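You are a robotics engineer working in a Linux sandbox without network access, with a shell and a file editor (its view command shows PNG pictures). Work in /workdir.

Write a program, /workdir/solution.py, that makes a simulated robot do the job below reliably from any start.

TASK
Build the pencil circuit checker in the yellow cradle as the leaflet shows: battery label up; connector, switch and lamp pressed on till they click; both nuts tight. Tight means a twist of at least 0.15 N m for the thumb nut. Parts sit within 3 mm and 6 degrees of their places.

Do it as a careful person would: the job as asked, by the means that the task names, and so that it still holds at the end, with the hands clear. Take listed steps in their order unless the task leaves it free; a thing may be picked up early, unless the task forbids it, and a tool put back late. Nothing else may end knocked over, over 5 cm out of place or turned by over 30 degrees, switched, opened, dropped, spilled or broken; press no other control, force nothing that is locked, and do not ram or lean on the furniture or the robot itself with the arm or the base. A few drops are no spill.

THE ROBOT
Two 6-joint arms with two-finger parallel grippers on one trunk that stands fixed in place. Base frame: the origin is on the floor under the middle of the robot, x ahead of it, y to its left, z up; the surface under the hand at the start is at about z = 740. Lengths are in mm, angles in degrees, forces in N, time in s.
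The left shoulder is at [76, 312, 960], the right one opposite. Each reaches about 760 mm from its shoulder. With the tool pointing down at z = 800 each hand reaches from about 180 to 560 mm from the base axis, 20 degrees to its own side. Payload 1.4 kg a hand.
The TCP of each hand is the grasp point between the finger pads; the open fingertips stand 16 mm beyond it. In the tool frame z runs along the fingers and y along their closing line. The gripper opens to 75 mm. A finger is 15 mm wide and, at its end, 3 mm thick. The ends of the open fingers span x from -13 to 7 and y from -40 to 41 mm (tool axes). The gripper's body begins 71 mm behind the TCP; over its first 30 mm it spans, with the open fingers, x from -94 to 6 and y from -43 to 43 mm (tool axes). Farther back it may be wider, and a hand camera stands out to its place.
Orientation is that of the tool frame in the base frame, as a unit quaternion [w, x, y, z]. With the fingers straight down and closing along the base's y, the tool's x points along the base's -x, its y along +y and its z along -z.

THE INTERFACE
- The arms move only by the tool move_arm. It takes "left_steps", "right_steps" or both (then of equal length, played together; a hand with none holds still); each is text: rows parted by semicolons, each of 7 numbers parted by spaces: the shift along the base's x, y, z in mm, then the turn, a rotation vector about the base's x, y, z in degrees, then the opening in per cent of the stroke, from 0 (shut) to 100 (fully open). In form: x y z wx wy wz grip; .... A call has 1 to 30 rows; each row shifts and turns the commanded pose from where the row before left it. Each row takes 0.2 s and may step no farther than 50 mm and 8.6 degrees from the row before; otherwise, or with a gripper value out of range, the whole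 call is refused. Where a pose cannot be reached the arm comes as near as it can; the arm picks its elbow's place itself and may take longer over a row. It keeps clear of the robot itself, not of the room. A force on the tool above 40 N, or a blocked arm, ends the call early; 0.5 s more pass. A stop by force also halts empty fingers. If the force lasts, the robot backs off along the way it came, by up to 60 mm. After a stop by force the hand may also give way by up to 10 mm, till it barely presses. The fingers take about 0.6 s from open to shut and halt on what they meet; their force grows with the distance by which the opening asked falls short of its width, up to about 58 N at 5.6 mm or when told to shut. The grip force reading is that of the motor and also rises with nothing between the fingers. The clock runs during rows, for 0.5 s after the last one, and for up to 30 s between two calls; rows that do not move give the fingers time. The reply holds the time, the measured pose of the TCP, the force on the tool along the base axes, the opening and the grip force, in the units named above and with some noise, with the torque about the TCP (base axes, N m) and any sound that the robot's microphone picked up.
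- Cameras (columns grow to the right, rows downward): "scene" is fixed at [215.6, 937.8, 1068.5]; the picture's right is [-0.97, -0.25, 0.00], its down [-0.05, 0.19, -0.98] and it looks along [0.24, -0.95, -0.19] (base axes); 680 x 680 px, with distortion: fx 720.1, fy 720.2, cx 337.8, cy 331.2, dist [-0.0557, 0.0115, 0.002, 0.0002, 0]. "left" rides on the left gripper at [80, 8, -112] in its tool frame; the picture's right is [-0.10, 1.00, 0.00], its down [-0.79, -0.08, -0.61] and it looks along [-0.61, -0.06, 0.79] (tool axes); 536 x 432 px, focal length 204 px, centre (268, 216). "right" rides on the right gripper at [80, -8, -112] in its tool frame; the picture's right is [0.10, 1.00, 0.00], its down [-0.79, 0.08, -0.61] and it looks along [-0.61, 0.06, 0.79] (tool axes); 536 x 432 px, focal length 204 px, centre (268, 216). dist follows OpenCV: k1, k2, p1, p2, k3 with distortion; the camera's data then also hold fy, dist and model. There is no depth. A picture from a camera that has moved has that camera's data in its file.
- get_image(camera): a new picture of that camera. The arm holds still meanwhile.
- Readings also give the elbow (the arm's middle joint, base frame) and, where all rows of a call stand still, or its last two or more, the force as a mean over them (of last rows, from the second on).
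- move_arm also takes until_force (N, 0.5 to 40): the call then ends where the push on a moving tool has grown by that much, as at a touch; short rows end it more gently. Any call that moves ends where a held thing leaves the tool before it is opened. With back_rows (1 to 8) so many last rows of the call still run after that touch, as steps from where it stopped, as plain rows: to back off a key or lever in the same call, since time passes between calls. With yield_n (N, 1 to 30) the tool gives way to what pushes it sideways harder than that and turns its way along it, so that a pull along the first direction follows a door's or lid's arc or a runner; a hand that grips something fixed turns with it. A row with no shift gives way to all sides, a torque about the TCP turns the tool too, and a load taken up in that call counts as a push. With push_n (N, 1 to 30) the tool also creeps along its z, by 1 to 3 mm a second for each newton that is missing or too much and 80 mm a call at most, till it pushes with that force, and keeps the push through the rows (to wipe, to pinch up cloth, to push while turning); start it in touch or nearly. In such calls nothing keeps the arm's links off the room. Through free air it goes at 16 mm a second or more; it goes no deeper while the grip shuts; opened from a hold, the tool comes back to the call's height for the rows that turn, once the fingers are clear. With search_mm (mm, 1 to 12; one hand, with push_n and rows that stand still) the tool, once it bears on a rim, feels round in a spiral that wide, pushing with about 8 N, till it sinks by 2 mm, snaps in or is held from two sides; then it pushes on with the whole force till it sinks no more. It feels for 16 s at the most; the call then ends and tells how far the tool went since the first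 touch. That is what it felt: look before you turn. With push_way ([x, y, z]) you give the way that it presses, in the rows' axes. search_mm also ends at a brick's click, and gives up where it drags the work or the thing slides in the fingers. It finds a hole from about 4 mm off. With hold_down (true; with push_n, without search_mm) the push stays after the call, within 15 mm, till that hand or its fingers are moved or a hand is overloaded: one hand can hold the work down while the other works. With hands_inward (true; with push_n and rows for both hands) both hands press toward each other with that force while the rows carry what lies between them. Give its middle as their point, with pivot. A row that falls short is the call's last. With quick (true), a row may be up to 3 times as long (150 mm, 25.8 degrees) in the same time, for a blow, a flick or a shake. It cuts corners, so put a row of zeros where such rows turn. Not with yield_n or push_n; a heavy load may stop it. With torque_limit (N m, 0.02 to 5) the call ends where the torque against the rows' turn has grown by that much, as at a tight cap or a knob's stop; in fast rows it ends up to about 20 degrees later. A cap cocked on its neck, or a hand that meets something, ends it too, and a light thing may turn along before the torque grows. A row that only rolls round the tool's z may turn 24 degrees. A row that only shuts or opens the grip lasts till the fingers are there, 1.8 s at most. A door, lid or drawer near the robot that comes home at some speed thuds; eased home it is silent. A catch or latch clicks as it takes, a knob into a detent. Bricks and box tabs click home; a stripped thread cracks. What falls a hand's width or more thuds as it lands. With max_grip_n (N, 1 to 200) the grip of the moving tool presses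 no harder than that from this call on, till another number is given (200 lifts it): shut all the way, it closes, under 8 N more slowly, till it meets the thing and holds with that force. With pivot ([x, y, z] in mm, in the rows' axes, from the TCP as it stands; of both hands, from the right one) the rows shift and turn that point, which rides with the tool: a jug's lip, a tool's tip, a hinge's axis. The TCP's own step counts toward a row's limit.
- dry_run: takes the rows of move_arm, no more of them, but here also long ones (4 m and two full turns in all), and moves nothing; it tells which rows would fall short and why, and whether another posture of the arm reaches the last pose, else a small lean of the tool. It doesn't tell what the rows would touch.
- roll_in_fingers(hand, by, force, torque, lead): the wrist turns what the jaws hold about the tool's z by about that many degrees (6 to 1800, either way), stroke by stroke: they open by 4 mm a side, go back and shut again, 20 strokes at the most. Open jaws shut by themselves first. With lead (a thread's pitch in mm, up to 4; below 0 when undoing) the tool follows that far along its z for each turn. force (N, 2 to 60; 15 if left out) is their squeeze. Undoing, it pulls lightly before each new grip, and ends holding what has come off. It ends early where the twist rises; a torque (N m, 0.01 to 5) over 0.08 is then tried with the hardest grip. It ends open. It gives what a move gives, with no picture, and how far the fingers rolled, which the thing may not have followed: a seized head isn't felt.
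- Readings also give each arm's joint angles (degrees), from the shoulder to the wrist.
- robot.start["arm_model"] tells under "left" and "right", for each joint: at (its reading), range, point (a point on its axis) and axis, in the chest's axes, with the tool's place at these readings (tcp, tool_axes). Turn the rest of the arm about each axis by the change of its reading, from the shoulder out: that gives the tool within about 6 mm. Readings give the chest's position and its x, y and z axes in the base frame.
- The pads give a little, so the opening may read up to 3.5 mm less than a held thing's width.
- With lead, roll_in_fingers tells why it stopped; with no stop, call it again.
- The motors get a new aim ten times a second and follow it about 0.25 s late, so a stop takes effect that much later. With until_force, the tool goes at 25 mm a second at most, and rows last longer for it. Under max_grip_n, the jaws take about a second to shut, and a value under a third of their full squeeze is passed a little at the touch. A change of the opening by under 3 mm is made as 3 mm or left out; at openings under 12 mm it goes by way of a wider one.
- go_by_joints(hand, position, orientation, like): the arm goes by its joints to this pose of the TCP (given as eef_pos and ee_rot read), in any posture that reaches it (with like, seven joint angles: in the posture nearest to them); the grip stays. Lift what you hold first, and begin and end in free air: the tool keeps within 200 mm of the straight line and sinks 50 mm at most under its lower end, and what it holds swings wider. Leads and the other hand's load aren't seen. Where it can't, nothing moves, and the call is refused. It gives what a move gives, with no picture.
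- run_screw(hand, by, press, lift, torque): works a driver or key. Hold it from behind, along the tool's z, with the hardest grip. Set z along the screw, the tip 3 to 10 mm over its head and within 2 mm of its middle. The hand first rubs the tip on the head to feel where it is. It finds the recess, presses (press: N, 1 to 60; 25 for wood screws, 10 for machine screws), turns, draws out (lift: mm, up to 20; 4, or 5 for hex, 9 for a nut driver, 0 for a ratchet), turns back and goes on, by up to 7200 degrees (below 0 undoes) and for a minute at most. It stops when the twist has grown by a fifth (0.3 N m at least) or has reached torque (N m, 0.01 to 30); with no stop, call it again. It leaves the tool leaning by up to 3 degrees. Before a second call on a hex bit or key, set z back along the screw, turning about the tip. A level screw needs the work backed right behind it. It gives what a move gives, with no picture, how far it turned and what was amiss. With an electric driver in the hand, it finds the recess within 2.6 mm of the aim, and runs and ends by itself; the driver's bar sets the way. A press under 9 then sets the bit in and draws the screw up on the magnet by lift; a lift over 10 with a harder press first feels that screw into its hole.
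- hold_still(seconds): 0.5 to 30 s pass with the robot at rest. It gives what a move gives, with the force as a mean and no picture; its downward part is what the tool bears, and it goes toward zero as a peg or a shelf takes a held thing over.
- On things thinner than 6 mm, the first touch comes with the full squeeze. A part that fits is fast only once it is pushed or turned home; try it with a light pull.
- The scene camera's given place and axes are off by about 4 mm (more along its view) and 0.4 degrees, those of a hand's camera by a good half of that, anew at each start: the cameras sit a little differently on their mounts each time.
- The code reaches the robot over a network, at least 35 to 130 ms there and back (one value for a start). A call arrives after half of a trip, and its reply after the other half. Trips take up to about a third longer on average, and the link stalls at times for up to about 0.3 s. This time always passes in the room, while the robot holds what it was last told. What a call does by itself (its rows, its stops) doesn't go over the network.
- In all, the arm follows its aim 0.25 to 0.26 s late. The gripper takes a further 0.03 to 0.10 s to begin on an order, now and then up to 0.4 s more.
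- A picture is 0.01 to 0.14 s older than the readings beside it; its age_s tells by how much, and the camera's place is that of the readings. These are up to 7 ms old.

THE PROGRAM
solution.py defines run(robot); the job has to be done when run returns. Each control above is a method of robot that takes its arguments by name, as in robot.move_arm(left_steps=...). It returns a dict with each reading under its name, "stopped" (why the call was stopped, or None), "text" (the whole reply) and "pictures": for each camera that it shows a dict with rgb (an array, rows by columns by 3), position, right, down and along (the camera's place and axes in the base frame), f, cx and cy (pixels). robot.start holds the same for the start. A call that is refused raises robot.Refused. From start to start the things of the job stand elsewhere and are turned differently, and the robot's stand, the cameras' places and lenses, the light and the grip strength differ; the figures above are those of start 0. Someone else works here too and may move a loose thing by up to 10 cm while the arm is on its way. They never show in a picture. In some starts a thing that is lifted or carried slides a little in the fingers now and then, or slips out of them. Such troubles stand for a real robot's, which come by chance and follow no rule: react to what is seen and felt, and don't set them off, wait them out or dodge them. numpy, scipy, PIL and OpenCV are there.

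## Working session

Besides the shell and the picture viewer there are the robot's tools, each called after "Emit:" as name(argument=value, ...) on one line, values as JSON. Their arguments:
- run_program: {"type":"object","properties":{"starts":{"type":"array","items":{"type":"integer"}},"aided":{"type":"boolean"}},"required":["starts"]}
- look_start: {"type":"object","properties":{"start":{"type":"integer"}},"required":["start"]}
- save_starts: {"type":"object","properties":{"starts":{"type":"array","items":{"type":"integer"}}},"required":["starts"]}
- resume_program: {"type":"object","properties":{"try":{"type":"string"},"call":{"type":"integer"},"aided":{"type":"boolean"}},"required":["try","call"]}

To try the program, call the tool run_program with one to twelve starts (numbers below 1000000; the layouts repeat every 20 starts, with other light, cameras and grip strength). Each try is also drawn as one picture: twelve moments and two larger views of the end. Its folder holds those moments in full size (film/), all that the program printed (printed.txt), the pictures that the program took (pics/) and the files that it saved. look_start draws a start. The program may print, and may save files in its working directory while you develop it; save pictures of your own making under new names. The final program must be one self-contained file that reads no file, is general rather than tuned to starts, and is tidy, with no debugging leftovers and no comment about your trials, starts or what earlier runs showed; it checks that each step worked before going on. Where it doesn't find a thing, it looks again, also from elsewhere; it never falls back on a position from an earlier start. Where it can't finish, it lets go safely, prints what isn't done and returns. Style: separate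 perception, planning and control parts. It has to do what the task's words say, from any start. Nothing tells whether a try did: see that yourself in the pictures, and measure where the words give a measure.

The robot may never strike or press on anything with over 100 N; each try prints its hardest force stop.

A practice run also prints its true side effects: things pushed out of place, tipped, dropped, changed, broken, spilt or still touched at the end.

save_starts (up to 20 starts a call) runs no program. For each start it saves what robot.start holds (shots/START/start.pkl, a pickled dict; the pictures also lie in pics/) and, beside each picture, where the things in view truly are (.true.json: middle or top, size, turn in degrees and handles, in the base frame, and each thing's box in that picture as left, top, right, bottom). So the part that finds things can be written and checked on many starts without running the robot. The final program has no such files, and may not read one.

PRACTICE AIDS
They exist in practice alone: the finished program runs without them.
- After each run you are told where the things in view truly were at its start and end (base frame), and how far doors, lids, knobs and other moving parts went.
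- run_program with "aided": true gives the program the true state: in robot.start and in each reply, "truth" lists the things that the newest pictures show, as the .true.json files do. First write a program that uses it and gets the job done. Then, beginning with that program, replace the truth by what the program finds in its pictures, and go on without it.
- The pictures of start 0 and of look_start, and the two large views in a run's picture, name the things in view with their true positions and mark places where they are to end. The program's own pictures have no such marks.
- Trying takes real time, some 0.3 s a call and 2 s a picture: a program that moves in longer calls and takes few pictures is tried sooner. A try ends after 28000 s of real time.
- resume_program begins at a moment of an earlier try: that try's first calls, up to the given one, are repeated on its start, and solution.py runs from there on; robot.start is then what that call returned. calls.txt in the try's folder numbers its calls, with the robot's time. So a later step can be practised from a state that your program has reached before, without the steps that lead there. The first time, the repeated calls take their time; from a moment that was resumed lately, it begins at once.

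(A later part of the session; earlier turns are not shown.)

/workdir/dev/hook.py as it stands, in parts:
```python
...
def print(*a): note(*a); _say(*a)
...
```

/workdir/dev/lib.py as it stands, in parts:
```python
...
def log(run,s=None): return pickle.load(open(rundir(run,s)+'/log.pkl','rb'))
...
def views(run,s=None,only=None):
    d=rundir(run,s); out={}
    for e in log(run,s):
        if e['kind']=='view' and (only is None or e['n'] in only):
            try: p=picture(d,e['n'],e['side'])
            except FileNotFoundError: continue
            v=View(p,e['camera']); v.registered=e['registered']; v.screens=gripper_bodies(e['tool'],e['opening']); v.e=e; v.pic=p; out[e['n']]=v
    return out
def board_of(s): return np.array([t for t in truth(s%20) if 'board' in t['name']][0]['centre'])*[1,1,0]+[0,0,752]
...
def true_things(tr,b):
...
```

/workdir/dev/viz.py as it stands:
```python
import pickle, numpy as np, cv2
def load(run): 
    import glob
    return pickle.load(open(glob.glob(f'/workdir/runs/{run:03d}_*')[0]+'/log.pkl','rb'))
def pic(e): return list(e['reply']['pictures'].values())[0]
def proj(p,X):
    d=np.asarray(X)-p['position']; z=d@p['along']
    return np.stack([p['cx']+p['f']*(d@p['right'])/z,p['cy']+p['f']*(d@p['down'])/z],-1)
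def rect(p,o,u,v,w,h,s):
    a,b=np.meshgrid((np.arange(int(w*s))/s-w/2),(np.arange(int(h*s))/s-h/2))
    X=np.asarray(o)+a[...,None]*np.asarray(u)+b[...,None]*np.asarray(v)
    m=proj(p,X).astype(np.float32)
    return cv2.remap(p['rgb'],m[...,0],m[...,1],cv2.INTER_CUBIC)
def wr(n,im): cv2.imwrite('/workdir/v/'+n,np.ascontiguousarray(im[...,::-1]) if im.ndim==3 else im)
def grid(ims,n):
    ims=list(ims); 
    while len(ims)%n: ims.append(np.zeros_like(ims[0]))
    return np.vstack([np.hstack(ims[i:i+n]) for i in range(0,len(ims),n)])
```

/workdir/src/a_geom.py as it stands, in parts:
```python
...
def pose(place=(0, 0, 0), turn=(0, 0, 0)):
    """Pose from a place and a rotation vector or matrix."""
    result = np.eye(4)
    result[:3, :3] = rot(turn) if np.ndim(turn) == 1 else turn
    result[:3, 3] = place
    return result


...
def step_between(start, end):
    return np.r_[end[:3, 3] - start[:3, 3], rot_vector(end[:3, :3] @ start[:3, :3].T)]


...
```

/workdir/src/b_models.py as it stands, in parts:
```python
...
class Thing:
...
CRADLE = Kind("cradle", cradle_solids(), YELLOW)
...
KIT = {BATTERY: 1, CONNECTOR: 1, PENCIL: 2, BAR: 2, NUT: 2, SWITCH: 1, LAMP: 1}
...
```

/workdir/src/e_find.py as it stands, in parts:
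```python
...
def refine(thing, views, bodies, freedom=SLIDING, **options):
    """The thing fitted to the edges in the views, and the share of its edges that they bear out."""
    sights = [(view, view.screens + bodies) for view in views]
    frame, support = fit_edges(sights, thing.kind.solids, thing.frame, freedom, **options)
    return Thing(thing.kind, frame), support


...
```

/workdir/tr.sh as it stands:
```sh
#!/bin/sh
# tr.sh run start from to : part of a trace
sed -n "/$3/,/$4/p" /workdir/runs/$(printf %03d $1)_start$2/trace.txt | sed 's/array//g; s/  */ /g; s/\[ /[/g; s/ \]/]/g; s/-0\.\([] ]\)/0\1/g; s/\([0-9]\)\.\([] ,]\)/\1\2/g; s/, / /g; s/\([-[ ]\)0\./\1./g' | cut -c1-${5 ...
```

```bash
cd /workdir && cat > dev/u5.py <<'E'
exec(open('/workdir/dev/lib.py').read())
FR=np.diag([.5,.5,0,0,0,.4])[:,[0,1,5]]
KN={k.name:k for k in KIT}
for s in (5,10,19):
    L=[e for e in log(10,s) if e['kind']=='view' and e['held'] and abs(e['tool'][1,3])<30]
    V=views(10,s,{e['n'] for e in L[::4]}); b=board_of(s); out=[];t0=time.time()
    for n,v in V.items():
        th=[(k.solids,f) for k,f in true_things(v.e['truth'],b)]
        seen,sup=refine(Thing(CRADLE,pose()),[v],th,FR,reaches=(2,1.5,1.5))
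        out.append(np.r_[step_between(pose(),seen.frame)[[0,1,5]],sup,v.e['side']=='left'])
    print(s,(time.time()-t0)/len(V)); print(np.array(out).T)
E
OMP_NUM_THREADS=1 python3 dev/u5.py
```

```text
5 0.06042178869247437
[[ 0.18  0.09  0.13  0.04  0.01 -0.03 -0.05  0.05  0.21  0.28  0.28 -0.14 -0.15  0.4   0.38  0.21  0.12  0.13  0.31  0.23]
 [ 0.04 -0.   -0.02  0.08  0.27  0.34  0.35  0.31  0.32  0.27  0.12  0.02 -0.01 -0.29 -0.16 -0.08 -0.15 -0.32 -0.13 -0.07]
 [-0.   -0.01 -0.02  0.08  0.17  0.18  0.16  0.04 -0.05 -0.03 -0.   -0.35 -0.37 -0.4  -0.33 -0.23 -0.11 -0.32 -0.17 -0.14]
 [ 0.53  0.51  0.53  0.54  0.48  0.5   0.51  0.54  0.57  0.52  0.52  0.49  0.47  0.46  0.46  0.47  0.46  0.53  0.5   0.52]
 [ 1.    1.    1.    1.    1.    0.    0.    1.    1.    0.    0.    0.    0.    0.    0.    0.    0.    0.    0.    0.  ]]
10 0.05761476925441197
[[ 0.15  0.15  0.12  0.08 -0.   -0.14  0.04 -0.01 -0.07 -0.04  0.    0.39 -0.1   0.44 -0.26  0.09  0.15 -0.18 -0.18 -0.06  0.02]
 [ 0.04  0.03 -0.01  0.03  0.15  0.28  0.36  0.35  0.38  0.33  0.31  0.26  0.24  0.21  0.27  0.24  0.24  0.38  0.36  0.39  0.36]
 [-0.03 -0.04 -0.08  0.02  0.05  0.03  0.04  0.03  0.03  0.01 -0.08  0.    0.32 -0.09  0.15  0.08  0.01 -0.06 -0.09 -0.13 -0.2 ]
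 [ 0.5   0.5   0.5   0.49  0.46  0.44  0.38  0.39  0.4   0.39  0.36  0.3   0.44  0.36  0.39  0.35  0.33  0.44  0.5   0.47  0.47]
 [ 1.    1.    1.    1.    1.    1.    1.    1.    1.    1.    1.    1.    1.    1.    1.    1.    1.    0.    0.    0.    0.  ]]
19 0.06282384772049754
[[ 0.14  0.14  0.14  0.23  0.2   0.21  0.16  0.15  0.19  0.24 -0.27 -0.3  -0.15 -0.24 -0.24 -0.2   0.24  0.28  0.29]
 [ 0.08  0.08 -0.   -0.08 -0.1  -0.09 -0.   -0.    0.05 -0.26  0.34  0.35  0.06  0.06 -0.03 -0.11 -0.13 -0.14 -0.11]
 [ 0.02  0.03  0.04 -0.02 -0.06 -0.08  0.1  -0.04  0.01  0.17  0.04  0.01 -0.16 -0.09 -0.08  0.01  0.09  0.17  0.19]
 [ 0.48  0.49  0.48  0.36  0.43  0.4   0.56  0.56  0.58  0.54  0.39  0.4   0.53  0.5   0.5   0.54  0.5   0.48  0.47]
 [ 1.    1.    1.    1.    1.    1.    0.    0.    0.    0.    1.    1.    0.    0.    0.    0.    0.    0.    0.  ]]
```

```bash
cd /workdir && ./tr.sh 10 19 "STEP left pencil" "STEP far clamp" 130 | grep -v recheck | tail -n +8 | head -40; ./tr.sh 10 5 "STEP right pencil" "STEP left pencil" 130 | tail -18
```

```text
 #209 look [-3.2 125.1 30.9] off [.7 .3 .5 0 0 .2] 
 at grip [-.17 -.1 -.78 -.02 -.05 .14]
 #210 t=385/625 l 8 [0 0 0 0 0 0] g0 {'max_grip_n': 200} F [-.25 -.04 .57] T [-.04 .05 .0] w 6.4 45.7 
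 #211 look [-3.4 125.1 30.4] off [-.3 -.7 .2 0 -.1 -.1] 
 gripped [-.12 -.02 .34 .06 -.11 .1] .67 moved [.09 .1 -.13]
 #212 t=389/631 l 17 [31.8 -102.6 21.2 -.1 -.2 .4] g0 F [.2 .2 .4] T [.02 .05 -.03] w 6.4 45.5 
 #213 look [29.1 21.9 51.6] off [.6 .2 .3 0 -.1 .1] 
 watch [30.89 21.92 38.25] in hand [.06 .04 .46 .11 -.04 .02] .67 1.17
 #214 t=392/634 l 7 [-.5 .5 -9.9 .3 .1 0] g0 F [-1.1 .4 .4] T [.01 -.01 .0] w 6.4 45.5 
 #215 look [27.7 21.6 41.5] off [-1.2 -1.5 .5 .1 -.1 -.2] 
 watch [29.53 21.87 28.66] in hand [-.07 0 -.5 .1 .45 .07] .66 1.17
 line up [1.07 1.13 -.66 -.57 -.25 -.39]
 #216 t=394/637 l 7 [.9 .9 -.7 -.5 -.3 -.4] g0 F [1.6 -.9 .5] T [.02 .0 .04] w 6.4 45.1 
 #217 look [28.5 22.9 39.4] off [-.2 -.3 .1 .1 -.1 0] 
 watch [30.44 22.9 25.92] in hand [.08 -.04 .59 .03 .07 .03] .66 1.17
 line up [.16 .1 2.08 .15 -.06 .26]
 #218 t=396/641 l 7 [.2 -.3 2.4 .2 -.2 .3] g0 F [-1.4 1.1 .1] T [.04 .0 .0] w 6.4 45.7 
 #219 look [28.7 22.1 41.9] off [0 -.6 .3 .1 -.1 0] 
 watch [30.64 22.21 28.99] in hand [-.07 .04 -.51 .1 -.3 -.04] .63 1.17
 line up [-.04 .79 -.99 .14 .42 -.06]
 #220 t=398/645 l 7 [.1 .2 -.9 .2 .4 0] g0 F [-1.9 .9 .3] T [.03 -.04 .03] w 6.4 45.4 
 #221 look [28.8 23.4 41] off [-.1 -.4 .1 .1 -.1 .1] 
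 watch [30.7 23.65 27.99] in hand [.01 0 .06 .1 -.16 -.03] .69 1.18
 line up [-.1 -.65 .01 -.32 .29 -.05]
 #222 t=400/650 l 7 [-.2 -1.1 .2 -.3 .2 0] g0 F [1.8 -1.7 .4] T [.0 -.01 .02] w 6.4 45.5 
 #223 look [27.5 22.5 38.1] off [-.3 -.2 -.1 0 0 0] 
 watch [29.29 22.63 25.02] in hand [0 -.02 .03 -.01 .22 .05] .66 1.16
 line up [1.31 .37 2.98 -.07 -.29 -.05]
 #224 t=403/654 l 7 [1.1 0 3.5 -.1 -.3 0] g0 F [.6 -.8 -.5] T [.05 -.01 -.01] w 6.4 45.1 
 #225 look [29.3 22 43.1] off [.1 -.4 .6 0 0 0] 
 watch [31.18 22.16 30.22] in hand [-.02 .02 -.12 .08 -.08 -.05] .65 1.17
 line up [-.58 .84 -2.22 .04 .26 -.21]
 #226 t=404/657 l 4 [-.4 .6 -7.4 .1 .3 -.2] g0 F [.9 .2 .8] T [.0 .02 .01] w 6.4 45.6 
 #227 look [30.4 22.6 37.7] off [.1 -.3 .7 .1 0 .1] 
 watch [32.24 22.7 24.28] in hand [.07 -.05 .51 0 .09 .04] .67 1.18
 lowered [-1.64 .3 -1.78 .22 .02 .15]
 #228 t=406/660 l 3 [-.1 -.1 -4 0 -.1 0] g0 F [.5 .7 .5] T [.02 .02 .05] w 6.4 45.8 
 #229 look [30.2 22.8 34.8] off [.4 -.2 .6 .1 -.1 .1] 
 watch [32.09 22.9 21.62] in hand [-.04 0 -.28 .05 .26 .03] .67 1.18
 lowered [-1.49 .1 -3.62 .25 -.25 .19]
 line up [.65 -.54 1.93 -.06 .05 .16]
 #240 t=389/652 l 7 [.6 .1 2.2 0 0 .1] g0 F [.0 .6 .6] T [.0 -.01 .02] w 6.6 39.8 
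 #241 look [32.6 -22.3 41.3] off [-.1 .8 .3 0 0 -.1] 
 watch [31.7 -22.36 28.62] in hand [0 -.01 .34 -.08 -.2 -.02] .74 1.19
 line up [-1.1 -.64 -.62 -.37 .3 .03]
 #242 t=390/656 l 3 [-1.2 .1 -5.8 -.4 .3 -.1] g0 F [1.0 -1.7 1.7] T [.02 .09 .0] w 6.6 40.2 
 #243 look [28.9 -20.9 35.2] off [-.2 1 0 .1 .1 0] 
 watch [27.72 -21.02 22.96] in hand [.01 .01 -.45 .05 .35 .03] .74 1.18
 lowered [2.88 -1.98 -.46 .2 -.99 -.15]
 #244 t=392/660 l 3 [-.3 0 -5 .1 -.3 0] g0 F [2.7 -2.9 4.8] T [.02 .25 -.13] w 6.6 40.4 
 #245 look [27.9 -21.9 33.3] off [0 1.2 .3 -.1 .3 0] 
 watch [26.68 -22.2 20.58] in hand [-.01 -.01 .46 -.02 1.01 .28] .74 1.17
 lowered [3.92 -.8 -2.58 .71 -2.15 .17]
 #246 t=394/663 l 5 [0 0 0 0 0 0] g13 F [1.27 -1.04 1.51] T [.0 .04 -.01] w 11.7 .0 
 #247 t=395/665 l 5 [-2.8 .1 30.1 -.4 .4 -.1] g13 F [2.8 -1.4 .4] T [.0 -.01 -.04] w 11.7 .0 
 #248 look [28.8 -20.3 56.5] off [.8 2.1 -.9 .1 .1 .1] 
 FITTED right pencil [-1.23 .78 0 0 0 -.02] .63
STEP left pencil
```

```bash
cd /workdir && grep -E "found lamp" runs/010_start10/trace.txt; ./tr.sh 10 10 "STEP lamp" "gripped" 170 | head -24; ./tr.sh 10 19 "STEP connector" "STEP right" 150 | grep -B7 -A8 slipped
```

```text
   found lamp 1.54 [-118.95 -294.62   14.  ] [0. 0. 1.] 135
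   found lamp 0.83 [145.6  422.71   2.  ] [0. 0. 1.] 89
   found lamp 1.48 [-118.94 -294.74   14.  ] [0. 0. 1.] 135
STEP lamp
 plan lamp True 11.8 ('right' 'open 33/20' ([0  1.85 14.08]) 'pick z,x' ([.09 .09 -.99]) ([-.7  -.7  -.13]) 'put' ([-88 -15 20]) ([0 0 1]) ([.13 0  -.99]) ([-.99 0  -.13]
 #504 t=1274/2044 l 24 [-15.5 310.1 150 6.3 5.7 89.5] g21 F [-.89 -.77 -.34] T [.04 -.02 -.01] w 20.5 .1 
 #505 t=1278/2048 r 14 [10 225.3 -135.1 2.5 -5.5 45.7] g33 F [.4 -1.1 1.0] T [.01 -.03 .02] w 33.0 .1 
 #506 look [-119.9 -297.6 73.5] off [.1 -.9 1 -.2 -.2 -.2] 
 recheck [-.04 -.24 -.52] .68 .87 1988
 #507 t=1280/2051 r 8 [-1.3 1.5 -19.3 .1 -.2 -.7] g33 F [-.9 .6 1.6] T [.03 .05 .0] w 33.0 .2 
 #508 look [-122.4 -294.2 53.4] off [-1.2 .7 .7 0 -.1 .2] 
 recheck [-.14 -.13 .78] .63 .66 2383
 #509 t=1282/2054 r 5 [1.2 -1.4 -25.1 .5 -.3 .9] g33 F [.7 1.0 .2] T [.0 .0 -.04] w 33.0 .0 
 #510 look [-119.6 -296.5 29.5] off [-.2 -.2 .9 0 -.1 .1] 
 recheck [-.03 .12 1.6] .47 .45 3000
 found connector 1.00 [-118.23 -297.92 7] [0 0 1] 153
lamp: the lamp is not where it was
 #511 t=1284/2058 r 2 [0 0 0 0 0 0] g41 F [-.34 .03 .8] T [.02 .02 -.02] w 40.9 .0 
 #512 t=1287/2061 r 12 [.5 0 29.8 0 0 0] g41 F [1.2 .1 .1] T [.0 -.01 .04] w 40.9 .1 
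 #513 t=1292/2066 r 19 [48.2 264 43.3 1.1 -2.6 11.7] g75 F [-1.04 -1.96 -.01] T [.04 .02 -.01] w 74.8 .0 
 #514 look [-77.1 -27.9 101] off [1.3 -.6 -.3 -.1 0 -.2] 
 #515 t=1294/2070 r 10 [-3.7 -127.2 -1 -.2 .5 -6.1] g75 F [1.09 1.29 -.03] T [-.02 -.03 .02] w 74.8 .1 
 #516 look [-79.6 -156.4 98.3] off [-.6 .6 -.4 0 0 .2] 
 #517 t=1296/2073 r 7 [-1.5 -115.1 2 .9 .3 -8.7] g75 F [.5 .08 -.18] T [-.02 -.02 .01] w 74.8 .1 
 #518 look [-78.5 -274.3 103.2] off [.5 .4 -.3 0 0 0] 
 #519 t=1300/2077 r 12 [155.3 3.7 -1 .2 .6 -4] g75 F [-2.14 -.96 .05] T [-.04 .01 .01] w 74.8 .1 
 #520 look [78.4 -274.2 104] off [0 2.3 .7 .1 -.1 .1] 
 #83 look [-30.4 250 19.9] off [-.2 -.6 .1 0 0 0] 
 recheck [.2 .05 1.04] .40 1.12 1445
 at grip [.41 .52 -.19 -.07 -.11 1.41]
 #84 t=161/249 l 8 [0 0 0 0 0 0] g2 {'max_grip_n': 200} F [-.34 -.08 .97] T [-.02 -.01 .03] w 9.2 33.7 
 #85 look [-30.6 249.5 18.5] off [-.1 -.3 0 -.1 0 .1] 
 gripped [1.09 -.89 -1.2 -.06 .18 .62] .41 moved [-1.48 .06 -2]
 #86 t=164/254 l 11 [.6 -1.5 18.9 -.2 -.1 .7] g2 F [.0 -.2 .7] T [.01 -.01 -.01] w 2.8 .0 {'stopped': 'stopped in row 10 (left hand): the held thing l
connector: the connector slipped out of the fingers
 #87 t=165/256 l 2 [0 0 0 0 0 0] g11 F [.15 .01 .19] T [.02 -.03 -.02] w 10.8 .0 
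 #88 t=167/258 l 6 [.1 .1 30.1 0 0 0] g11 F [-.07 .13 -.5] T [.0 .01 -.02] w 10.8 .1 
 #89 t=173/264 l 25 [-48.6 -223.4 5.8 -6.4 -13.2 92.9] g75 F [-1.12 1.38 .33] T [-.03 .0 -.02] w 75.2 .1 
 #90 look [-73.4 21.4 106.3] off [.8 .3 .2 .1 .1 .2] 
 #91 t=176/268 l 9 [-.3 128.9 -3 .4 .3 7.5] g75 F [1.01 -1.12 .08] T [.0 .01 .02] w 75.2 .1 
 #92 look [-73.8 151.2 103.8] off [-.3 -.8 0 .1 0 -.1] 
 #93 t=178/271 l 7 [.9 118.3 0 -.6 .1 10.8] g75 F [1.08 -.38 -.03] T [.0 .01 .03] w 75.2 .0 
 #94 look [-72.2 270.4 104.6] off [-.1 -.1 .4 0 0 .1] 
```

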